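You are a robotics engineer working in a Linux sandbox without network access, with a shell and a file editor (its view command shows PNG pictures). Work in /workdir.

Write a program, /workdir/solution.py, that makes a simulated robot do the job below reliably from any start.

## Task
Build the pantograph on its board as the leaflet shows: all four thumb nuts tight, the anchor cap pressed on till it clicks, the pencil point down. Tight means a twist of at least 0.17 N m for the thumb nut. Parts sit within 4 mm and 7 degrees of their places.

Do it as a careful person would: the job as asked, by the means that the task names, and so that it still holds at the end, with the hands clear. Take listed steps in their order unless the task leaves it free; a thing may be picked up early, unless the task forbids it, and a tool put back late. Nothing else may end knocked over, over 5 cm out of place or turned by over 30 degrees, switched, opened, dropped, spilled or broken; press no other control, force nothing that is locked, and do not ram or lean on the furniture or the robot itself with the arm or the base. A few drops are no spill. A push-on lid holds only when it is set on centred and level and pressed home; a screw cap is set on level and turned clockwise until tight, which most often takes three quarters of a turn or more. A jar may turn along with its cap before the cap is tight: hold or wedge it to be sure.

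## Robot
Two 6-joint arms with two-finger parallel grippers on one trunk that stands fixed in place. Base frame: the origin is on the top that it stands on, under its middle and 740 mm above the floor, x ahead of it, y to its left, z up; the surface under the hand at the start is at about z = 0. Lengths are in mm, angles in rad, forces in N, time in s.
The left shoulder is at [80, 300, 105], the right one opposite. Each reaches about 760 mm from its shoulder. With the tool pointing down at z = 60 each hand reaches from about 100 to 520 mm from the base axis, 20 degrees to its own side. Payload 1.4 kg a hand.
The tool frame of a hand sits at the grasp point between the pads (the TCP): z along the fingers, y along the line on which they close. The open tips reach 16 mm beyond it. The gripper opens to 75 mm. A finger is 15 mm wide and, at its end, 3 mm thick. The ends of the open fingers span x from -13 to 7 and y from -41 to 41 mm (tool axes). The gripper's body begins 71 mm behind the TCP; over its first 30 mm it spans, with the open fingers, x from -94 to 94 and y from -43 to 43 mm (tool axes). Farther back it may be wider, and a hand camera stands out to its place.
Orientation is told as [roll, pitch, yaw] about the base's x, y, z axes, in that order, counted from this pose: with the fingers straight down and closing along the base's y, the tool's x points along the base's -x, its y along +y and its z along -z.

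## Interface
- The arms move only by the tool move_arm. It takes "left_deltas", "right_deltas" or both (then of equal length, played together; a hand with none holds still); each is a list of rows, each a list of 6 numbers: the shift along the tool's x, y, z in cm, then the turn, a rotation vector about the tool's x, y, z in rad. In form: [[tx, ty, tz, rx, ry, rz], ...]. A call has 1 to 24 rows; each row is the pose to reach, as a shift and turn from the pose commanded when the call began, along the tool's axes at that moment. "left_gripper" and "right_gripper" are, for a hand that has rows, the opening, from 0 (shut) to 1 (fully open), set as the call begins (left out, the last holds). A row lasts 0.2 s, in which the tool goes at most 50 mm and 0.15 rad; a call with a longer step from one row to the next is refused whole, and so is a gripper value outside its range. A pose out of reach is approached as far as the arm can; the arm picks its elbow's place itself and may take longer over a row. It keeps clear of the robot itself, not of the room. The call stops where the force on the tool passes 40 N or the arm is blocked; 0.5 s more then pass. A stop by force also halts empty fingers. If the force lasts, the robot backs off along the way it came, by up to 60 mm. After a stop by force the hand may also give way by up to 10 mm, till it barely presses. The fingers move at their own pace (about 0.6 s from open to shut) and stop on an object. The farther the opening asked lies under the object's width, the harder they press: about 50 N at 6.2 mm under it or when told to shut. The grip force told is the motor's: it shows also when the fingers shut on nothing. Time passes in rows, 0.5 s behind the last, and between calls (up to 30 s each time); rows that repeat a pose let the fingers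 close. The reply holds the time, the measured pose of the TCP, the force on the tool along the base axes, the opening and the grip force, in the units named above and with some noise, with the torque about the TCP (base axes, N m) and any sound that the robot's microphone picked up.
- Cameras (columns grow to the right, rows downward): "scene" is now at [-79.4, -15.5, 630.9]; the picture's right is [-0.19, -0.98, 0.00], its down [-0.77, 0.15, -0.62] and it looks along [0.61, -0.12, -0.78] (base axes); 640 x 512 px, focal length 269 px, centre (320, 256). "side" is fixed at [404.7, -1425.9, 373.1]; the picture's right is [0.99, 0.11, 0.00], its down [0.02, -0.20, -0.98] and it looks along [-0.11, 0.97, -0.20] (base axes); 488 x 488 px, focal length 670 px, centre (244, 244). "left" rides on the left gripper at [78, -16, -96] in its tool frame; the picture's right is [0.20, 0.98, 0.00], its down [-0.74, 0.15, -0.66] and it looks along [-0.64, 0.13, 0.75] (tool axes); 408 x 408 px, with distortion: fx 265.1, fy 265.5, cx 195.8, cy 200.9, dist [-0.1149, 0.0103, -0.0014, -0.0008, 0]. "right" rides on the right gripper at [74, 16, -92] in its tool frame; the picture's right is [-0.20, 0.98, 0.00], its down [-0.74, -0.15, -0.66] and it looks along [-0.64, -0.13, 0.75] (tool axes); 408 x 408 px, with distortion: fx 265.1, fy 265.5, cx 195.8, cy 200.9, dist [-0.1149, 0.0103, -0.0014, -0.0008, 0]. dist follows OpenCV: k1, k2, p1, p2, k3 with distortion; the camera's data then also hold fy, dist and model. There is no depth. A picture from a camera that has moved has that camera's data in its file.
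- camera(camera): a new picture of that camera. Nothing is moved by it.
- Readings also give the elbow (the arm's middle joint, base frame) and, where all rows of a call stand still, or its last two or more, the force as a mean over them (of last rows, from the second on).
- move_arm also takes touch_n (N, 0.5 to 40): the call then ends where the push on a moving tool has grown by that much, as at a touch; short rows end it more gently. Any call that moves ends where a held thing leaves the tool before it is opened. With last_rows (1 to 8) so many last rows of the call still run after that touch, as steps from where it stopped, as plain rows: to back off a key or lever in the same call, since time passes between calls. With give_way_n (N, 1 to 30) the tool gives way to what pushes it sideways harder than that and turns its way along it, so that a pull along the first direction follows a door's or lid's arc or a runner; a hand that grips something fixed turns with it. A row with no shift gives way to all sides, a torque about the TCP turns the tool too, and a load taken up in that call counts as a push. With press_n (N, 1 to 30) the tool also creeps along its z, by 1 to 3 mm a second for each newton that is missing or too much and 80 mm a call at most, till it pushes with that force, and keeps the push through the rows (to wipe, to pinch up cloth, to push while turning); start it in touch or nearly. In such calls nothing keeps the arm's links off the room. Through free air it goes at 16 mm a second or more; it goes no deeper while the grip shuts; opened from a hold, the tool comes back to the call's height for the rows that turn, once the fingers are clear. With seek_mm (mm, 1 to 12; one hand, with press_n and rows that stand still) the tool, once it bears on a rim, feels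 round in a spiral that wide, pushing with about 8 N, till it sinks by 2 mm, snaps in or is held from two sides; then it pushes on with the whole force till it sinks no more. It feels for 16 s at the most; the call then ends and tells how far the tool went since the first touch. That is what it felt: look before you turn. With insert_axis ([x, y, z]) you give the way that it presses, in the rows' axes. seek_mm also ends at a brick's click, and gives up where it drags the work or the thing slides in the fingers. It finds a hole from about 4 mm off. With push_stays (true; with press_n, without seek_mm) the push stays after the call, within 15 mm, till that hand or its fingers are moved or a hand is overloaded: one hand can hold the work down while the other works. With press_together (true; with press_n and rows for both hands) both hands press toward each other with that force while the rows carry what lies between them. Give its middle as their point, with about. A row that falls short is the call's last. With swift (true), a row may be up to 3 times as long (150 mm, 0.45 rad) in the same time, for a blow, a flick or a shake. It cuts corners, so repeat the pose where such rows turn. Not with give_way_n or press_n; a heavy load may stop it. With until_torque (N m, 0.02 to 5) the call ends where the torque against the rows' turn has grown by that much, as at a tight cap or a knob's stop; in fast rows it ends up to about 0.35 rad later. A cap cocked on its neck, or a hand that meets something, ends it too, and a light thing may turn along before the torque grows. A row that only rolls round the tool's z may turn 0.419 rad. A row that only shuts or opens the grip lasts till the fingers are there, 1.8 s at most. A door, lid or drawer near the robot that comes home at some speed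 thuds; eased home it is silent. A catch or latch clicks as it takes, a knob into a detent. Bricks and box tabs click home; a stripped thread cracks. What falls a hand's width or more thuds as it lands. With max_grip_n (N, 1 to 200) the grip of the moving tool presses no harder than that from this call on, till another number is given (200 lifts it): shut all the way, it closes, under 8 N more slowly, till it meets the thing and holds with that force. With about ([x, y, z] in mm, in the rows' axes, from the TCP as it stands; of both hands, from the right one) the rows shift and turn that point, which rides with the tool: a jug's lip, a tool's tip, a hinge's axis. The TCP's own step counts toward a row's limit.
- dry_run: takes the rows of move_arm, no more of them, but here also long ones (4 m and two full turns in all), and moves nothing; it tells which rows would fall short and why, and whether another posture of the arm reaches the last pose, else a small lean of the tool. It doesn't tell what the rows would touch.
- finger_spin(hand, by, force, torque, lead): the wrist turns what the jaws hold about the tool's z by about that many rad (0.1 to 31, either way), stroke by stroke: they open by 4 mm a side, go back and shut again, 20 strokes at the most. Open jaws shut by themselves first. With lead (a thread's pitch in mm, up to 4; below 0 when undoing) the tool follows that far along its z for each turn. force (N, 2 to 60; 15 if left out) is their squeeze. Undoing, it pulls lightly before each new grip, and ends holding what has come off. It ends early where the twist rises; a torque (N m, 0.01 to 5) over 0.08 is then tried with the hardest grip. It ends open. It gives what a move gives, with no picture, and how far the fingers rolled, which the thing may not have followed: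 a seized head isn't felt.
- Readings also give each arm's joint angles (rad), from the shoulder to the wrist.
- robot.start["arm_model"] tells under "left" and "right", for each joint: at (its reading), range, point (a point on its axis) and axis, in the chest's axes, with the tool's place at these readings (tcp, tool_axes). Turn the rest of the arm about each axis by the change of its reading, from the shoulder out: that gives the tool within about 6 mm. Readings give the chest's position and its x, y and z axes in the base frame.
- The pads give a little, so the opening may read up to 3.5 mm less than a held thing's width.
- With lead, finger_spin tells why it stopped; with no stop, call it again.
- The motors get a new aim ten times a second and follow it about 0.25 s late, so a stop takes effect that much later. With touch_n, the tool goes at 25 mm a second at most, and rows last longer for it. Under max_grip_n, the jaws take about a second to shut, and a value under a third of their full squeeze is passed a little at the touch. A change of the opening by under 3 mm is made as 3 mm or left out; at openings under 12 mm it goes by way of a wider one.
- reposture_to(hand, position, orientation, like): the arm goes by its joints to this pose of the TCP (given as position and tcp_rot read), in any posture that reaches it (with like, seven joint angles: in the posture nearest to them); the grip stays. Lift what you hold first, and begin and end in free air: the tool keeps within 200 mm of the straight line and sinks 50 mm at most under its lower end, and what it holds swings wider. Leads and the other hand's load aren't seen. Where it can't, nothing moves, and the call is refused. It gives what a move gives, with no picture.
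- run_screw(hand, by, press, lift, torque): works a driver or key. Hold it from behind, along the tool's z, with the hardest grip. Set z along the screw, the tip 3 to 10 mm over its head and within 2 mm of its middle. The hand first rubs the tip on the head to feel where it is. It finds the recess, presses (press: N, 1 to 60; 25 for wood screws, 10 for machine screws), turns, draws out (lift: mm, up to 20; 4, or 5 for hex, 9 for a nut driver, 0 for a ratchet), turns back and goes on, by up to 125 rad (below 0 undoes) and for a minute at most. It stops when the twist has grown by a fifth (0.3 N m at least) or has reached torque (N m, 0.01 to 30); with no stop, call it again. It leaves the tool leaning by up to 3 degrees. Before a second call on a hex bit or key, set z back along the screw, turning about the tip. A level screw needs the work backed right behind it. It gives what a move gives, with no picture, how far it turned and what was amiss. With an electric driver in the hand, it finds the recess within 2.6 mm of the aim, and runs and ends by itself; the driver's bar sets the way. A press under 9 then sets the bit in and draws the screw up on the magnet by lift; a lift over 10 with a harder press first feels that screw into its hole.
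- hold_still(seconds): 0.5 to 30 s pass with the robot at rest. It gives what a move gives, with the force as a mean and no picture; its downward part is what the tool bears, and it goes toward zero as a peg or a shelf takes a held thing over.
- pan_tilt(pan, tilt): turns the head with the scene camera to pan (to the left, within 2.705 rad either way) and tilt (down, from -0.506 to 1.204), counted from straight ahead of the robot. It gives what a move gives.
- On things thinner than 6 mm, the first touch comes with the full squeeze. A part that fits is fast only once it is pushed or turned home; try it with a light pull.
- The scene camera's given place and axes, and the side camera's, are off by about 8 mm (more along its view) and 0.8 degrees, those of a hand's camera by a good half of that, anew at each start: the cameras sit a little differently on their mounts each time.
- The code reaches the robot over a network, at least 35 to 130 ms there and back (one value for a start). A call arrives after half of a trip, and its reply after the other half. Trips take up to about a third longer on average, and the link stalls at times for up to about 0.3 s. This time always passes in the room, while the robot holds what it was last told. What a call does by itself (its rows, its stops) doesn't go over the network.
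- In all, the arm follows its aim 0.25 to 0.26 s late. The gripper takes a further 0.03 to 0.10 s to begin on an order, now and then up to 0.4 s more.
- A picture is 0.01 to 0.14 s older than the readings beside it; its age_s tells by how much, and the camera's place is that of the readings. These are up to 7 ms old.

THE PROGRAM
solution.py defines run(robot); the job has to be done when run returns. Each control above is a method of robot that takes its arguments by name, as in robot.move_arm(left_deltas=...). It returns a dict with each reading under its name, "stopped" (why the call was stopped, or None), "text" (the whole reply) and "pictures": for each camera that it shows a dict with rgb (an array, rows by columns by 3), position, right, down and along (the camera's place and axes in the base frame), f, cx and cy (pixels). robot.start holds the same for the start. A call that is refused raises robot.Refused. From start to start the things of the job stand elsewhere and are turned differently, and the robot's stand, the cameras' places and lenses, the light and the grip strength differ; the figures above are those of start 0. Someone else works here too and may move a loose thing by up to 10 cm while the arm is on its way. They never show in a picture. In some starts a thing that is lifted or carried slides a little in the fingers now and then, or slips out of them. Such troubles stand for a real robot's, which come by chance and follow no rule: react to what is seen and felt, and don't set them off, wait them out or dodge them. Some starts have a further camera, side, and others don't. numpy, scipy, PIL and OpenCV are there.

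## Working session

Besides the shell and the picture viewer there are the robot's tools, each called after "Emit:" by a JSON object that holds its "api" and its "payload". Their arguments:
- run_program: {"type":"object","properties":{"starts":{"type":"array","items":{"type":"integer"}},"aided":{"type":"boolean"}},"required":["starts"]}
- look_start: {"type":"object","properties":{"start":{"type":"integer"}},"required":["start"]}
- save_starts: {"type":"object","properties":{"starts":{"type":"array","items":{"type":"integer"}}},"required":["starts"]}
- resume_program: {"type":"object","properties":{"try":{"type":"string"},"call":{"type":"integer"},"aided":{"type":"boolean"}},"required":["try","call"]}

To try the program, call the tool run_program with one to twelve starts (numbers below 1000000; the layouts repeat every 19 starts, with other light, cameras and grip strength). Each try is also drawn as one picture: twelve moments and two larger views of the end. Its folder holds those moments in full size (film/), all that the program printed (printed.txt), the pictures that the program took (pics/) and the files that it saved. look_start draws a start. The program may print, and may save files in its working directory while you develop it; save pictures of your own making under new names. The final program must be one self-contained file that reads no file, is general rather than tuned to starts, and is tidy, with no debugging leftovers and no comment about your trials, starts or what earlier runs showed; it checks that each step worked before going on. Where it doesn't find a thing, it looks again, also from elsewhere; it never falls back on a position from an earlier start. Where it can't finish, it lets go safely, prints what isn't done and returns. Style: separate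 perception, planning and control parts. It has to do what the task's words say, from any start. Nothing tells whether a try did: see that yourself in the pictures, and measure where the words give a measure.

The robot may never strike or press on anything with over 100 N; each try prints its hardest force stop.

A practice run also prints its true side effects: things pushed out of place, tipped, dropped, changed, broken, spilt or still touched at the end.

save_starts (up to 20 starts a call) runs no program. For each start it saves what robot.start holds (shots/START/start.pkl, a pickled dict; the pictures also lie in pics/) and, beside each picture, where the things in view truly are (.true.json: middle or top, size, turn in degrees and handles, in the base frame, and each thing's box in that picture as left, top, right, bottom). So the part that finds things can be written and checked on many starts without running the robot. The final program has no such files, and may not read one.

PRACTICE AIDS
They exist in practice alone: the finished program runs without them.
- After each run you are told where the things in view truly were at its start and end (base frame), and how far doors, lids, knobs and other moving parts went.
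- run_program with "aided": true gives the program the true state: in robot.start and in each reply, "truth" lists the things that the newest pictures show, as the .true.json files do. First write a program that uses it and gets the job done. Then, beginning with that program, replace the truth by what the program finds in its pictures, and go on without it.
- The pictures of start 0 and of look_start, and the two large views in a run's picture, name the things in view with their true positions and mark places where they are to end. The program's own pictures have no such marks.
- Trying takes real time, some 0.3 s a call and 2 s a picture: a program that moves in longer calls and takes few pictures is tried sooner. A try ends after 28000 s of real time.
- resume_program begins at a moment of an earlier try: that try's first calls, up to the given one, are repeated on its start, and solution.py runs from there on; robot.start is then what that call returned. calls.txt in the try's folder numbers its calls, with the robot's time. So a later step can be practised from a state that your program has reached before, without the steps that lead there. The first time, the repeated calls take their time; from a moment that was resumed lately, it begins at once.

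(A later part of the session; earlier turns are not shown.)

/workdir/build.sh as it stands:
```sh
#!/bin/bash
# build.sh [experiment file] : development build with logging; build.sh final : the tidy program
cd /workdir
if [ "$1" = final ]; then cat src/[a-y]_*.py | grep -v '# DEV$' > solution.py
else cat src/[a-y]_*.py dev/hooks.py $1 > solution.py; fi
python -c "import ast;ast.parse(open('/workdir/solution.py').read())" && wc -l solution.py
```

```bash
cd /workdir; cp -r src old/src_ctx18a; ./build.sh final; python dev/lint.py | grep -v '^unused'; awk 'length>120' solution.py | wc -l; grep -n "DEV\|say(\|tell(\|truth\|open(\|pickle\|log_" solution.py; cat src/h_control.py | grep -v '# DEV$'
```

```text
2690 solution.py
once only: ['run']
attributes never read: set()
methods never used: []
longest 120
[]
0


# ======================================================================================================
# Control: soft joints with friction
# ======================================================================================================

ROW_TIME, MOST_ROWS, ROW_SHIFT, ROW_TURN = 0.2, 24, 48.0, 0.145
ROW_UNITS = np.array([0.1, 0.1, 0.1, 1, 1, 1])
FAST, STEADY, SLOW = 190.0, 60.0, 25.0
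JOINT_LAG = np.array([0.06, 0.05, 0.05, 0.14, 0.14, 0.14])
STIFFNESS = np.array([80.0, 80.0, 80.0, 10.0, 10.0, 10.0])
PULSE_GAIN = np.array([0.2, 0.6, 0.47, 0.35, 0.37, 0.36])
JOINT_CHOICES = [3], [4], [5], [3, 4], [3, 4, 5], [1, 3, 4, 5], [0, 3, 4, 5], [0, 1, 3, 4, 5], [0, 1, 2, 3, 4, 5]
THREAD_LEAD = 1.25


def friction_band(joints):
    """How far the command has to lead each joint, upward and downward, to make it move."""
    out = 2.64 * np.sin(joints[1]) - 0.8
    return np.array([7, 18 + 4.5 * out, 15, 17, 15, 14]) * MRAD, -np.array([7, 24 + 7 * out, 21, 17, 15, 14]) * MRAD


def pulse_for(joints, change):
    """How far one row has to swing out to leave each joint moved by a few mrad."""
    out = 2.64 * np.sin(joints[1]) - 0.8
    up, down = np.array([10, 28.5 + 8.6 * out, 23, 12, 20, 17]), -np.array([10, 37 + 10 * out, 27, 24, 27, 24])
    return np.where(np.abs(change) < 0.3 * MRAD, 0, np.where(change > 0, up, down) * MRAD + change / PULSE_GAIN)


def eased(angle, step):
    """The angle row by row, as much of it as one call can take, with gentle ends."""
    count = min(int(angle / step) + 1, MOST_ROWS - 2)
    return np.cumsum(np.r_[0.5, np.ones(count - 1), 0.5]) * min(step, angle / count)


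class Hand:
    """One arm. Poses given to it are true ones. aim is what the motors were last told; a stop changes that for both
    arms, and it is then not known."""

    def __init__(self, robot, world, name):
        self.robot, self.world, self.name = robot, world, name
        start = robot.start
        self.model = world.add_arm(name, joints_for(name, read_pose(start, name)))
        mount = inverse(read_pose(start, name)) @ camera_pose(start['pictures'][name])
        self.camera = world.add('camera', [], self.model, mount, spread(3.7, 3.7, 4, 0.005, 0.005, 0.005))
        self.fingers = [world.add('finger', finger_solids(side), self.model, np.eye(4)) for side in (1, -1)]
        world.add('palm', palm_solids(), self.model, np.eye(4))
        self.aim, self.held, self.other, self.parked, self.finger_looks = None, None, None, False, 0
        self.stiction, self.clicked = np.zeros((2, 6)), False
        self.note(start)

    @property
    def joints(self):
        return self.model.joints

    @property
    def tool(self):
        return self.model.tool()

    def note(self, reply):
        self.reply, self.width = reply, reply[self.name + '_gripper_width']
        self.squeeze = reply[self.name + '_grasp_force']
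        self.listen(reply)
        self.world.arm_moved(self.name, joints_for(self.name, read_pose(reply, self.name)))
        for finger, side in zip(self.fingers, (1, -1)):
            finger.pose = shift(0, side * self.width / 2, 0)

    def listen(self, reply):
        self.clicked |= any(sound in reply.get('text', '').partition('heard')[2] for sound in ('snap', 'click'))

    def call(self, control, **arguments):
        try:
            self.note(control(**arguments))
        except self.robot.Refused as refusal:
            self.aim = self.other.aim = None
            raise Setback(f'a move of the {self.name} arm was refused: {refusal}')

    def synchronise(self):
        """Tells the motors the pose that they read, so that the command is known again."""
        self.aim = self.joints.clip(JOINT_LOW + 0.01, JOINT_HIGH - 0.01)
        pose = forward(self.name, self.aim)[0]
        angles = Rotation.from_matrix((pose @ DOWN)[:3, :3]).as_euler('xyz')
        self.call(self.robot.reposture_to, hand=self.name, position=place_of(pose).tolist(),
                  orientation=angles.tolist())

    def send(self, aims, width=None, **options):
        """Plays joint commands, one a row; a step too long for a row takes several. True if a stop that was asked
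        for has ended it."""
        if self.aim is None:
            self.synchronise()
        rows, last = [], self.aim
        for aim in np.clip(aims, JOINT_LOW + 0.004, JOINT_HIGH - 0.004):
            step = twist_of(inverse(forward(self.name, last)[0]) @ forward(self.name, aim)[0])
            count = int(max(np.linalg.norm(step[:3]) / ROW_SHIFT, np.linalg.norm(step[3:]) / ROW_TURN)) + 1
            rows += list(np.linspace(last, aim, count + (count > 1) + 1)[1:])
            last = aim
        if width is not None:
            options[self.name + '_gripper'] = float(np.clip(width / OPEN_WIDTH, 0, 1))
        for chunk in np.array_split(rows, -(-len(rows) // MOST_ROWS)):
            back = inverse(forward(self.name, self.aim)[0])
            deltas = [(twist_of(back @ forward(self.name, aim)[0]) * ROW_UNITS).tolist() for aim in chunk]
            self.call(self.robot.move_arm, **{self.name + '_deltas': deltas}, **options)
            self.aim = chunk[-1]
            stop = self.reply['stopped']
            if stop or 'as far as the arm can' in self.reply['text']:
                self.aim = self.other.aim = None
                if not stop:
                    raise OutOfReach(f'the {self.name} arm has fallen short')
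                if 'until_torque' in options and 'torque' in stop:
                    return True
                raise Setback(f'the {self.name} arm was stopped: {stop}')
        return False

    def leading(self, path):
        """The commands under which the joints follow a path in spite of their friction and lag."""
        path = np.array(path)
        steps = np.diff(np.vstack([self.joints, path]), axis=0)
        way = np.clip(np.cumsum(steps, 0) - np.cumsum(np.vstack([np.zeros((3, 6)), steps]), 0)[:-3], -1, 1)
        way = np.where(np.abs(path - self.joints).max(0) < 1.5 * MRAD, 0, np.clip(way / MRAD, -1, 1))
        up, down = np.array([friction_band(joints) for joints in path]).transpose(1, 0, 2)
        aims = path + np.where(way > 0, up, -down) * way
        aims[:-1] += JOINT_LAG / ROW_TIME * steps[1:]
        return list(aims)

    def follow(self, path, width=None):
        """Runs through joint readings, one a row, and rests at the last with no strain on the joints."""
        aims = self.leading(path)
        self.send(aims + [aims[-1], path[-1]], width)

    def pace(self, waypoints, speed, start=None):
        """Joint readings row by row along straight lines in joint space, easing in and out."""
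        points = np.array([self.joints if start is None else start] + list(waypoints))
        poses = [forward(self.name, joints)[0] for joints in points]
        twists = [twist_of(inverse(pose) @ after) for pose, after in zip(poses, poses[1:])]
        costs = [max(np.linalg.norm(twist[:3]), 330 * np.linalg.norm(twist[3:]), 300 * np.abs(step).max(), 1e-6)
                 for twist, step in zip(twists, np.diff(points, axis=0))]
        marks = np.r_[0, np.cumsum(costs)]
        count = int(marks[-1] / (speed * ROW_TIME)) + 1
        steps = np.r_[0.5, np.ones(count - 1), 0.5, 0.2] if speed > SLOW else np.ones(count)
        at = np.cumsum(steps) / steps.sum() * marks[-1]
        return np.array([np.interp(at, marks, column) for column in points.T]).T

    def line(self, goal, start=None):
        """Joint readings along the tool's straight way to a pose; it leans outward where it must."""
        start = self.tool if start is None else start
        twist = twist_of(inverse(start) @ goal)
        count = int(max(np.linalg.norm(twist[:3]) / 12, np.linalg.norm(twist[3:]) / 0.1)) + 1
        return [self.nearest(start @ pose_of(twist * k / count)) for k in range(1, count + 1)]

    def nearest(self, tool):
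        """Joint readings for the tool's place, with the least outward lean that brings it within reach."""
        for lean in np.arange(50) * DEG:
            joints = self.model.joints_to_read(about(place_of(tool), leaning_out(self, place_of(tool), lean)) @ tool)
            if joint_margin(joints) >= 0.02:
                return joints
        raise Setback(f'the {self.name} hand cannot reach')

    def glide(self, goal, speed=SLOW, width=None):
        self.follow(self.pace(self.line(goal), speed), width)

    def error_at(self, goal, point, joints=None):
        """The twist from the tool to the goal at a point that rides with it, and how the joints change it."""
        joints = self.joints if joints is None else joints
        tool = self.model.tool(joints)
        here = carry(tool, point)
        error = np.r_[carry(goal, point) - here, twist_of(goal @ inverse(tool))[3:]]
        return error, adjoint(shift(*-here)) @ forward(self.name, self.model.true_joints(joints))[1]

    def jog(self, change):
        """Moves the joints a little; small changes are made by a pulse whose size is learnt as it goes."""
        here = self.joints
        with contextlib.suppress(OutOfReach):
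            if np.abs(change).max() > 16 * MRAD:
                return self.follow([here + change / 2, here + change])
            ways, pulse = ((change < 0).astype(int), range(6)), pulse_for(here, change)
            self.send([here, here + pulse + np.sign(pulse) * self.stiction[ways], here])
            short = np.sign(pulse) * (change - (self.joints - here)) / PULSE_GAIN
            self.stiction[ways] = (self.stiction[ways] + 0.5 * short.clip(-0.008, 0.008)).clip(-0.01, 0.025)

    def correct(self, error, rates, tolerance):
        """One jog toward less error, with the wrist alone where that is enough; False if none is needed."""
        if np.all(np.abs(error) < tolerance):
            return False
        room = np.array([np.minimum(JOINT_LOW + 0.025 - self.joints, 0),
                         np.maximum(JOINT_HIGH - 0.025 - self.joints, 0)])
        effects = np.vstack([rates / tolerance[:, None], np.eye(6) / 0.07])
        wanted = np.r_[error / tolerance, np.zeros(6)]
        for chosen in JOINT_CHOICES:
            change = np.zeros(6)
            change[chosen] = lsq_linear(effects[:, chosen], wanted, room[:, chosen], 'bvls').x
            if np.all(np.abs(error - rates @ change) < 0.7 * tolerance):
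                break
        self.jog(change)
        return True

    def trim(self, goal, point, tolerance, tries=6):
        for _ in range(tries):
            if not self.correct(*self.error_at(goal, point), tolerance):
                return

    def sunk(self, depth, point):
        """The joint readings after the shoulder alone has lowered a point of the tool by this much."""
        joints, goal = self.joints.copy(), carry(self.tool, point)[2] - depth
        for _ in range(3):
            x, y, z = carry(self.model.tool(joints), point) - arm_base(self.name)
            joints[1] += (z + arm_base(self.name)[2] - goal) / (np.hypot(x, y) - LINKS[0][0])
        return joints

    def sink(self, depth, point, push=0.0, speed=12.0):
        """Lowers a point of the tool by the shoulder alone, while friction holds the other joints. If it is held up
        at the end of its way, it bears down with about push newtons."""
        count = int(abs(depth) / (speed * ROW_TIME)) + 1
        lever = np.linalg.norm((carry(self.tool, point) - arm_base(self.name))[:2]) / 1000
        goal = self.sunk(depth, point) + np.eye(6)[1] * push * lever / STIFFNESS[1]
        aims = self.leading(np.linspace(self.joints, goal, count + 1)[1:])
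        self.send(aims + aims[-1:])

    def rock(self, point, angle):
        """Goes on bearing down after a sink, while it turns round the point and its wrist shakes to and fro."""
        centre, rows = carry(self.tool, point), np.arange(1, 19)
        tools = [about(centre, turn(Z * angle * row / len(rows))) @ self.tool for row in rows]
        path = np.array([self.model.joints_to_read(tool) for tool in tools])
        path = path[np.maximum(np.cumprod(joint_margin(path) >= 0.01).cumsum() - 1, 0)]
        aims = np.array(self.leading(path))
        aims[:, 1] = path[:, 1] + self.aim[1] - self.joints[1]
        aims[:, 3:5] += 0.045 * np.sin(rows * np.pi / 3)[:, None] * np.c_[np.cos(rows * 0.17), np.sin(rows * 0.17)]
        self.send([*aims, aims[-1]])

    def press(self, point, forces):
        """Bears down at a point of the tool with each force in turn till something snaps in; tells whether it has."""
        start, rates, last = self.joints, self.error_at(self.tool, point)[1][2] / 1000, 0.0
        for force in forces:
            if self.clicked:
                break
            aims = [start - rates * share / STIFFNESS for share in np.linspace(last, force, 3)[1:]]
            try:
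                self.send(aims + aims[-1:] * 2)
            except Setback:
                break
            last = force
        self.send(list(np.linspace(self.joints if self.aim is None else self.aim, self.joints, 4)[1:]))
        return self.clicked

    def screw(self, centre, angle, step):
        """Joint readings that take the tool clockwise round an upright thread, easing in, as far as the arm can go."""
        path = []
        for turned in eased(angle, step):
            screwed = shift(0, 0, -turned * THREAD_LEAD / (2 * np.pi)) @ about(centre, turn(-Z * turned))
            joints = self.model.joints_to_read(screwed @ self.tool)
            if joint_margin(joints) < 0.02:
                break
            path.append(joints)
        return np.array(path).reshape(-1, 6)

    def relax(self, width=None, rows=1):
        self.send([self.joints] * rows, width)

    def set_width(self, width):
        self.send([self.joints if self.aim is None else self.aim] * 2, width)

    def shut(self):
        """The second call gives the squeeze time to build up."""
        for _ in range(2):
            self.set_width(0)

    def back_off(self):
        self.glide(self.tool @ shift(0, 0, -30), STEADY)


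def camera_pose(picture):
    left, _, right = np.linalg.svd(np.array([picture['right'], picture['down'], picture['along']], float).T)
    pose = shift(*picture['position'])
    pose[:3, :3] = left @ right
    return pose
```

```bash
cd /workdir; cat src/c_world.py src/d_tracking.py | grep -v '# DEV$'
```

```text
# ======================================================================================================
# The estimate: where everything is, and how each arm errs, in one Kalman filter
# ======================================================================================================

class Body:
    """A rigid thing. Its pose is counted from its parent: another body, an arm's model or None for the base frame."""

    def __init__(self, name, solids, parent=None, pose=None, slot=None):
        self.name, self.solids, self.parent, self.pose, self.slot = name, solids, parent, pose, slot

    @property
    def known(self):
        return self.pose is not None

    @property
    def kind(self):
        return KINDS[self.name]

    def rides_on(self, other):
        return self.parent is other or (isinstance(self.parent, Body) and self.parent.rides_on(other))


class ArmModel:
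    """The true joint angles are the read ones plus an offset, a sag under the arm's weight, a play and a slack
    that is new with every move. The arm's foot is a little off, too."""
    SAG_JOINTS = (1, 2, 3, 4)
    MASSES = {1: 1.2, 2: 1.0, 3: 0.45, 5: 0.8}
    PLAY = np.array([3.5, 1.6, 1.0, 1.2, 2.1, 1.5]) * MRAD
    MEAN = np.r_[np.array([0, 5, 0, 0, 0, 0, 0.8, 0.6, 11, 8]) * MRAD, -PLAY, np.zeros(6), 0, 0, -1.8, 0, -13 * MRAD, 0]
    SIGMA = np.r_[np.array([22, 14, 20, 30, 22, 35, 1, 3, 6, 4] + [0.6] * 6 + [0.9] * 6) * MRAD,
                  1.2, 1.8, 1.5, 4 * MRAD, 4 * MRAD, 0]
    SLACK, JOINT_TERMS, FOOT = slice(16, 22), slice(0, 22), slice(22, 28)

    def __init__(self, hand, slot, joints):
        self.hand, self.slot, self.joints = hand, slot, joints
        self.errors, self.play = self.MEAN.copy(), np.zeros(6)
        self.last = None, None

    def gravity(self, joints):
        """The torque of the arm's own weight on each joint, in N m."""
        screws, poses, torque = forward(self.hand, joints)[1], list(links(self.hand, joints)), np.zeros(6)
        for index, mass in self.MASSES.items():
            x, y, _ = carry(poses[index], np.array(LINKS[index]) * 0.5)
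            torque[:index + 1] += mass * 9.81e-3 * np.array([0, 0, -1, -y, x, 0]) @ screws[:, :index + 1]
        return torque

    def terms(self, joints, play):
        return np.c_[np.eye(6), np.diag(self.gravity(joints))[:, self.SAG_JOINTS], np.diag(play), np.eye(6)]

    def true_joints(self, joints):
        return joints + self.terms(joints, self.play) @ self.errors[self.JOINT_TERMS]

    def foot(self):
        base = shift(*arm_base(self.hand))
        return base @ pose_of(self.errors[self.FOOT]) @ inverse(base)

    def tool(self, joints=None):
        """Where the tool truly is when the motors read these angles, or their present ones."""
        joints = self.joints if joints is None else joints
        key = joints.tobytes(), self.play.tobytes(), self.errors.tobytes()
        if key != self.last[0]:
            self.last = key, self.foot() @ forward(self.hand, self.true_joints(joints))[0]
        return self.last[1]

    def sensitivity(self):
        screws = adjoint(self.foot()) @ forward(self.hand, self.true_joints(self.joints))[1]
        return np.c_[screws @ self.terms(self.joints, self.play), adjoint(shift(*arm_base(self.hand)))]

    def joints_to_read(self, tool):
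        """What the motors read when the tool truly stands at this pose."""
        true = joints = joints_for(self.hand, inverse(self.foot()) @ tool)
        for _ in range(2):
            joints = joints + true - self.true_joints(joints)
        return joints

    def joints_roughly(self, tools):
        """The same for many poses at once, with the errors of a usual posture."""
        usual = np.array([0, 0.5, 0.2, -0.7, 0, 0])
        return joints_for(self.hand, inverse(self.foot()) @ tools) + usual - self.true_joints(usual)


class World:
    def __init__(self):
        self.covariance = np.zeros((0, 0))
        self.bodies, self.arms = [], {}

    def reserve(self, covariance):
        start, size = len(self.covariance), len(covariance)
        self.covariance = np.pad(self.covariance, (0, size))
        self.covariance[start:, start:] = covariance
        return slice(start, start + size)

    def add_arm(self, hand, joints):
        self.arms[hand] = ArmModel(hand, self.reserve(np.diag(ArmModel.SIGMA ** 2)), joints)
        return self.arms[hand]

    def add(self, name, solids, parent=None, pose=None, covariance=np.zeros((6, 6))):
        self.bodies.append(Body(name, solids, parent, pose, self.reserve(covariance)))
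        return self.bodies[-1]

    def pose(self, body):
        if body is None:
            return np.eye(4)
        return body.tool() if isinstance(body, ArmModel) else self.pose(body.parent) @ body.pose

    def sensitivity(self, body):
        """How the filter's state moves the body, as a twist in the base frame."""
        if body is None:
            return np.zeros((6, len(self.covariance)))
        if isinstance(body, ArmModel):
            matrix = self.sensitivity(None)
            matrix[:, body.slot] = body.sensitivity()
            return matrix
        matrix = self.sensitivity(body.parent)
        matrix[:, body.slot] += adjoint(self.pose(body))
        return matrix

    def between(self, reference, body):
        """The body's pose from the reference, and how the state moves it along the body's own axes."""
        pose = self.pose(body)
        return (inverse(self.pose(reference)) @ pose,
                adjoint(inverse(pose)) @ (self.sensitivity(body) - self.sensitivity(reference)))

    def put(self, body, parent, pose, covariance):
        """Starts a body's estimate afresh."""
        body.parent, body.pose = parent, pose
        self.covariance[body.slot, :] = self.covariance[:, body.slot] = 0
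        self.covariance[body.slot, body.slot] = covariance

    def hand_over(self, body, parent):
        """From now on the body moves with this parent."""
        body.pose, matrix = self.between(parent, body)
        body.parent = parent
        self.covariance[body.slot, :] = matrix @ self.covariance
        self.covariance[:, body.slot] = self.covariance @ matrix.T

    def restate(self, body, change):
        """Takes other axes for a body that looks the same in them."""
        matrix = adjoint(inverse(change))
        body.pose = body.pose @ change
        self.covariance[body.slot, :] = matrix @ self.covariance[body.slot, :]
        self.covariance[:, body.slot] = self.covariance[:, body.slot] @ matrix.T

    def doubt(self, body, covariance):
        self.covariance[body.slot, body.slot] += covariance

    def arm_moved(self, hand, joints):
        arm = self.arms[hand]
        step = joints - arm.joints
        arm.joints, arm.play = joints, np.clip(arm.play + step / arm.PLAY, -1, 1)
        keep = np.exp(-np.abs(step).sum() - np.minimum(0.04 + np.abs(step) / 0.01, 0.25))
        index = np.arange(arm.slot.start, arm.slot.stop)[arm.SLACK]
        arm.errors[arm.SLACK] *= keep
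        self.covariance[index, :] *= keep[:, None]
        self.covariance[:, index] *= keep
        self.covariance[index, index] += (1 - keep ** 2) * arm.SIGMA[arm.SLACK] ** 2

    def fuse(self, reference, body, seen, information, floor):
        """Takes in a measured pose of the body from the reference; information may lack some directions."""
        step = np.zeros(len(self.covariance))
        for _ in range(3):
            expected, matrix = self.between(reference, body)
            cross = self.covariance @ matrix.T
            gain = cross @ np.linalg.solve(np.eye(6) + information @ (matrix @ cross + floor), information)
            change = gain @ (twist_of(inverse(expected) @ seen) + matrix @ step) - step
            self.nudge(change)
            step += change
            if np.abs(matrix @ change)[3:].max() < 0.01:
                break
        self.covariance -= gain @ cross.T
        self.covariance = (self.covariance + self.covariance.T) / 2

    def nudge(self, change):
        for arm in self.arms.values():
            arm.errors += change[arm.slot]
        for body in self.bodies:
            if body.known and change[body.slot].any():
                body.pose = body.pose @ pose_of(change[body.slot])


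# ======================================================================================================
# Perception: fitting a body's outline to a picture
# ======================================================================================================

def widened(mask, margin):
    return cv2.dilate(mask.astype(np.uint8), cv2.getStructuringElement(cv2.MORPH_ELLIPSE, (2 * margin + 1,) * 2)) > 0


class View:
    """A picture, with the body of the camera that took it."""

    def __init__(self, world, camera, picture):
        self.world, self.camera = world, camera
        self.image = cv2.GaussianBlur(picture['rgb'].astype(np.float32), (0, 0), 0.5) + 10
        self.tones = np.log(self.image) @ TONE_OF_RGB.T.astype(np.float32)
        self.size = np.array(self.image.shape[1::-1])
        self.focal = np.array([picture['f'], picture.get('fy', picture['f'])])
        self.centre = np.array([picture['cx'], picture['cy']])
        self.distortion = np.array(picture.get('dist', np.zeros(5)), float)
        self.clipped = self.image > 258
        self.glare = widened((self.image[..., :2] > (238, 230)).all(-1) & (self.tones[..., 1] < 0.065), 2)
        self.slopes = {}
        self.mask_fingers()

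    def mask_fingers(self):
        self.hidden = self.cover([body for body in self.world.bodies if body.name in ('finger', 'palm')
                                  and body.parent is self.camera.parent], 3)

    def project(self, points):
        x, y = np.moveaxis(points[..., :2] / np.maximum(points[..., 2:], 1.0), -1, 0)
        k1, k2, p1, p2, _ = self.distortion
        square = np.minimum(x * x + y * y, 3.0)
        scale = 1 + k1 * square + k2 * square ** 2
        return np.stack([x * scale + 2 * p1 * x * y + p2 * (square + 2 * x * x),
                         y * scale + 2 * p2 * x * y + p1 * (square + 2 * y * y)], -1) * self.focal + self.centre

    def rays(self, pixels):
        flat = cv2.undistortPoints(((pixels - self.centre) / self.focal).reshape(-1, 1, 2), np.eye(3), self.distortion)
        return unit(np.c_[flat[:, 0], np.ones(len(flat))])

    def pose_of(self, body):
        return inverse(self.world.pose(self.camera)) @ self.world.pose(body)

    def placed(self, but=None):
        """The bodies that are known, each with its pose from the camera."""
        return [(body, self.pose_of(body)) for body in self.world.bodies
                if body.known and body.solids and body is not but]

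    def inside(self, pixels, margin=2):
        return ((pixels >= margin) & (pixels <= self.size - 1 - margin)).all(-1)

    def index(self, pixels):
        """The rows and columns of pixels."""
        return tuple(np.moveaxis(pixels.round().astype(int).clip(0, self.size - 1), -1, 0)[::-1])

    def shows(self, pixels):
        return self.inside(pixels) & ~self.hidden[self.index(pixels)]

    def silhouette(self, placed, margin):
        """The pixels that these (solid, pose) pairs take up."""
        mask = np.zeros(self.image.shape[:2], np.uint8)
        for solid, pose in placed:
            points = carry(pose, np.vstack([solid.vertices, solid.edges[:, 0]]))
            if (points[:, 2] > 10).sum() > 2:
                pixels = self.project(points[points[:, 2] > 10]).clip(-3000, 3000)
                cv2.fillConvexPoly(mask, cv2.convexHull((pixels * 8).round().astype(np.int32)), 1, shift=3)
        return widened(mask, margin)

    def cover(self, bodies, margin, materials=range(len(MATERIALS))):
        return self.silhouette([(solid, pose) for body in bodies for pose in [self.pose_of(body)]
                                for solid in body.solids if solid.material in materials], margin)

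    def cast(self, rays, placed):
        """For each ray the distance, the solid and the material that it meets first among (body, pose) pairs."""
        camera = self.world.pose(self.camera)
        depth = camera[2, 3] / np.maximum(-rays @ camera[2, :3], 1e-4)
        hit, material = np.zeros(len(rays), np.int64), np.zeros(len(rays), int)
        for body, pose in placed:
            eye, local = place_of(inverse(pose)), rays @ pose[:3, :3]
            for solid in body.solids:
                offset = solid.middle - eye
                near = np.flatnonzero(offset @ offset - np.maximum(local @ offset, 0) ** 2 < solid.radius ** 2)
                if len(near):
                    rate = local[near] @ solid.planes[:, :3].T
                    reach = -(solid.planes[:, :3] @ eye + solid.planes[:, 3]) / np.where(rate == 0, 1e-12, rate)
                    enter, leave = np.where(rate < 0, reach, 0).max(1), np.where(rate >= 0, reach, np.inf).min(1)
                    first = (enter < leave) & (enter < depth[near])
                    near = near[first]
                    depth[near], hit[near], material[near] = enter[first], id(solid), solid.material
        return depth, hit, material

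    def slope(self, scale):
        """The step in tone across each pixel, along the columns and the rows, at this scale."""
        if scale not in self.slopes:
            soft = cv2.GaussianBlur(self.tones, (0, 0), scale)
            gain = 2.5 * np.hypot(scale, 1.0) / 8
            self.slopes[scale] = np.concatenate([cv2.Sobel(soft, -1, 1, 0), cv2.Sobel(soft, -1, 0, 1)], -1) * gain
        return self.slopes[scale]


class Outline:
    """The points of a body's silhouette that a view should show, each with the change of tone across it as it is
    without and with glare. With whole, what rides on the body counts as a part of it. A round part's outline
    tells nothing of its spin."""

    def __init__(self, view, body, pose, whole=False):
        self.view, self.own = view, body.name == 'finger'
        freedoms = np.r_[np.ones(5), body.name not in KINDS or body.kind.turns > 0]
        self.telling = np.outer(freedoms, freedoms)
        eye = place_of(inverse(pose))
        members = [(body, np.eye(4))]
        members += [(other, other.pose) for other in view.world.bodies if whole and other.parent is body]
        solids, frames = zip(*[(solid, frame) for member, frame in members for solid in member.solids if solid.weight])
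        edges = np.vstack([solid.edges @ frame[:3, :3].T + np.outer([1, 0, 0, 0], place_of(frame))
                           for solid, frame in zip(solids, frames)])
        owner = np.repeat(np.arange(len(solids)), [len(solid.edges) for solid in solids])
        facing = np.einsum('nfk,nk->nf', edges[:, 2:], eye - edges[:, 0]) > 0
        spots = carry(pose, edges[:, 0])
        keep = (facing[:, 0] != facing[:, 1]) & (spots[:, 2] > 25) & view.inside(view.project(spots), -25)
        edges, owner = edges[keep], owner[keep]
        self.points, self.tangents, self.outward = edges[:, 0], edges[:, 1], edges[:, 2] + edges[:, 3]
        self.weights, self.contrast = np.zeros(0), np.zeros((2, 0, 3))
        if not len(edges):
            return
        pixels, normals = self.trace(pose)
        change = pose @ inverse(view.pose_of(body))
        placed = [(other, change @ seen if other is body or other.rides_on(body) else seen)
                  for other, seen in view.placed()]
        probes = pixels + np.array([-0.6, 0.6, 3.0, -2.2])[:, None, None] * normals
        depth, hit, material = (part.reshape(4, -1) for part in view.cast(view.rays(probes), placed))
        distance = np.linalg.norm(self.points - eye, axis=1)
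        flat = np.array([solid.flat for solid in solids])[owner]
        step = np.array([table[material[0]] - table[material[1]] for table in (TONE_TABLE, GLARE_TABLE)])
        if self.own:
            step[:] = TONES['gripper']
        strength = (step ** 2) @ TONE_TRUST
        contrast = (step * TONE_TRUST) / np.maximum(strength, 0.02)[..., None]
        stray = np.maximum(*[np.abs(((TONE_TABLE[material[far]] - TONE_TABLE[material[near]]) * contrast[0]).sum(1))
                             for near, far in ((1, 2), (0, 3))])
        keep = ((hit[0] == np.array([id(solid) for solid in solids])[owner]) & (material[0] != material[1])
                & (depth[1] > distance * 0.985) & (stray < 0.45) & (strength[0] > 0.02))
        resting = ~flat & (depth[1] < distance + 1.5)
        weights = np.array([solid.weight for solid in solids])[owner] * np.where(resting | (stray > 0), 0.3, 1.0)
        self.points, self.tangents, self.outward = self.points[keep], self.tangents[keep], self.outward[keep]
        self.weights, self.contrast = weights[keep], contrast[:, keep]

    def trace(self, pose):
        """Where the points fall in the picture, and the outward normals there."""
        project = self.view.project
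        pixels = project(carry(pose, self.points))
        normals = unit(project(carry(pose, self.points + 0.1 * self.tangents)) - pixels)[:, ::-1] * [1, -1]
        out = project(carry(pose, self.points + 0.1 * self.outward)) - pixels
        return pixels, normals * np.where((normals * out).sum(1) < 0, -1, 1)[:, None]

    def motion(self, pose):
        """How a twist of the body moves the points in the picture (n x 2 x 6)."""
        project = self.view.project
        pixels = project(carry(pose, self.points))
        along = np.stack([project(carry(pose, self.points + 0.1 * axis)) - pixels for axis in (X, Y, Z)], -1) / 0.1
        return np.concatenate([along, np.cross(self.points[:, None], along)], -1)

    def visible(self, pixels):
        return self.view.inside(pixels) if self.own else self.view.shows(pixels)

    def search(self, pose, covariance, random):
        """The pose within the covariance at which the outline meets the picture's edges best, by sampling."""
        subset = random.permutation(len(self.points))[:90]
        values, vectors = np.linalg.eigh(covariance)
        root = vectors * np.sqrt(np.maximum(values, 0))
        pixels, normals = (part[subset] for part in self.trace(pose))
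        motion = self.motion(pose)[subset] @ root
        wanted = -(normals[:, :, None] * self.contrast[:, subset, None]).reshape(2, -1, 6).astype(np.float32)
        reach = np.sqrt(np.mean(np.sum(motion ** 2, (1, 2))))
        if reach < 1.5:
            return pose
        rates, axes = np.linalg.eigh(np.einsum('nij,nik->jk', motion, motion) / len(subset))
        draws = np.vstack([np.zeros(6), random.normal(size=(int(np.clip(reach * 120, 300, 3000)), 6))])
        for scale in [scale for scale in (4, 2) if reach > 2.5 * scale] + [1, 1]:
            moved = pixels + np.einsum('nij,kj->kni', motion, draws)
            index = self.view.index(moved)
            responses = np.einsum('kni,vni->vkn', self.view.slope(scale)[index], wanted).clip(-0.3, 0.8)
            response = np.where(self.view.glare[index], responses.max(0), responses[0])
            score = np.where(self.visible(moved), response, 0.15) @ self.weights[subset] / self.weights[subset].sum()
            best = draws[np.argsort(0.008 * (draws ** 2).sum(1) - score)[:15]]
            jitter = axes * np.minimum(0.5, 0.8 * scale / np.sqrt(np.maximum(rates, 1e-9)))
            draws = np.vstack([best, np.repeat(best, 50, 0) + random.normal(size=(750, 6)) @ jitter.T])
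        return pose @ pose_of(root @ best[0])

    def measure(self, pose, reach):
        """For each point whether it can be seen, whether an edge lies within reach, and how far outward. An edge that
        is not found where the picture is overexposed does not count."""
        pixels, normals = self.trace(pose)
        steps = np.arange(-reach - 2, reach + 2.01, 0.5)
        lines = pixels[:, None] + steps[:, None] * normals[:, None]
        beside = pixels[:, None] + np.array([-2, 0, 2])[:, None] * normals[:, None]
        seen, washed_out = self.visible(beside).all(1), self.view.clipped[self.view.index(beside)].any(-1).sum(1) > 1
        along = normals[:, None, ::-1] * [1, -1]
        profile = np.mean([cv2.remap(self.view.image, (lines + side * along).astype(np.float32), None, cv2.INTER_LINEAR,
                                     borderMode=cv2.BORDER_REPLICATE) for side in (-0.8, 0, 0.8)], 0)
        inner, outer, steps, index = profile[:, :-6], profile[:, 6:], steps[3:-3], np.arange(len(profile))
        responses = np.einsum('nsk,vnk->vns', np.log(inner / outer), self.contrast @ TONE_OF_RGB)
        responses[1] *= self.view.glare[self.view.index(lines[:, 3:-3])]
        glaring = (responses[0].max(1).clip(0) < responses[1].max(1).clip(0, 0.45)).astype(int)
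        response, channels = responses[glaring, index], self.contrast[glaring, index] @ TONE_OF_RGB
        peak = np.argmax(np.minimum(response, 1.5) * (1 - 0.35 * (steps / reach) ** 2) + 0.05 * response, 1)
        level = (inner + outer)[index, peak]
        linear = np.einsum('nsk,nk->ns', (profile[:, 1:-5] - profile[:, 5:-1]) / level[:, None], channels)
        close = np.abs(np.arange(len(steps)) - peak[:, None]) <= 2
        top = np.argmax(np.where(close, linear, -np.inf), 1).clip(1, len(steps) - 2)
        before, at, after = (linear[index, top + k] for k in (-1, 0, 1))
        offset = steps[top] + 0.25 * np.clip((before - after) / np.minimum(before - 2 * at + after, -1e-6), -2, 2)
        found = seen & (response[index, peak] > 0.22) & (at >= np.maximum(before, after))
        return found | (seen & ~washed_out), found, offset, normals

    def fit(self, pose, prior, covariance, reaches):
        """Draws the outline onto the edges; gives the Fit."""
        stiffness = np.zeros((7, 7))
        stiffness[:6, :6] = np.linalg.inv(covariance + spread(*[1e-2] * 3, *[1e-4] * 3))
        stiffness[6, 6] = 1 / 0.25 ** 2
        for reach in reaches:
            seen, found, offset, normals = self.measure(pose, reach)
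            rows = np.c_[np.einsum('ni,nij->nj', normals, self.motion(pose)), np.ones(len(offset))]
            weights = self.weights * found / max(1.0, (self.weights * found).sum() / 40)
            pull, step = np.r_[twist_of(inverse(pose) @ prior), 0], np.zeros(7)
            for scale in (reach / 2, reach / 3, reach / 4, reach / 4):
                trust = weights / (1 + ((offset - rows @ step) / scale) ** 2) / (0.15 * reach + 0.1) ** 2
                normal, slope = rows.T @ (rows * trust[:, None]), rows.T @ (trust * offset)
                step = np.linalg.solve(normal + stiffness, slope + stiffness @ pull)
            pose = pose @ pose_of(step[:6])
        good = found & (np.abs(offset - rows @ step) < 0.9)
        share = normal[:6, 6] / (normal[6, 6] + stiffness[6, 6])
        information = (normal[:6, :6] - np.outer(share, normal[6, :6])) * self.telling
        rest = slope[:6] - share * slope[6] - information @ step[:6]
        free = np.linalg.solve(information + spread(*[0.5] * 3, *[20] * 3), rest * np.diag(self.telling))
        return Fit(pose, pose @ pose_of(free), information, self.weights @ good, self.weights @ seen)


class Fit:
    """pose heeds the prior, seen only the picture. support and expected are weighted counts of outline points."""

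    def __init__(self, pose, seen=None, information=None, support=0.0, expected=0.0):
        self.pose, self.seen, self.information, self.support, self.expected = pose, seen, information, support, expected
        self.quality = support / (expected + 1)
        self.good = support > 8 and self.quality > 0.55


RANDOM = np.random.default_rng(0)


def track(view, body, pose, covariance, whole=False):
    """Fits the body to the picture from a pose in the camera's frame and that pose's covariance."""
    outline = Outline(view, body, pose, whole)
    if len(outline.points) < 6:
        return Fit(pose)
    covariance = covariance * outline.telling
    fit = outline.fit(outline.search(pose, covariance, RANDOM), pose, covariance, (4, 3))
    outline = Outline(view, body, fit.pose, whole)
    return outline.fit(fit.pose, pose, covariance, (3, 2, 2)) if len(outline.points) >= 6 else Fit(pose)
```

```bash
cd /workdir; cp solution.py old/final_18a.py; md5sum solution.py
```

```text
bbcc1383404cc4f09557cfdcacc518c3  solution.py
```

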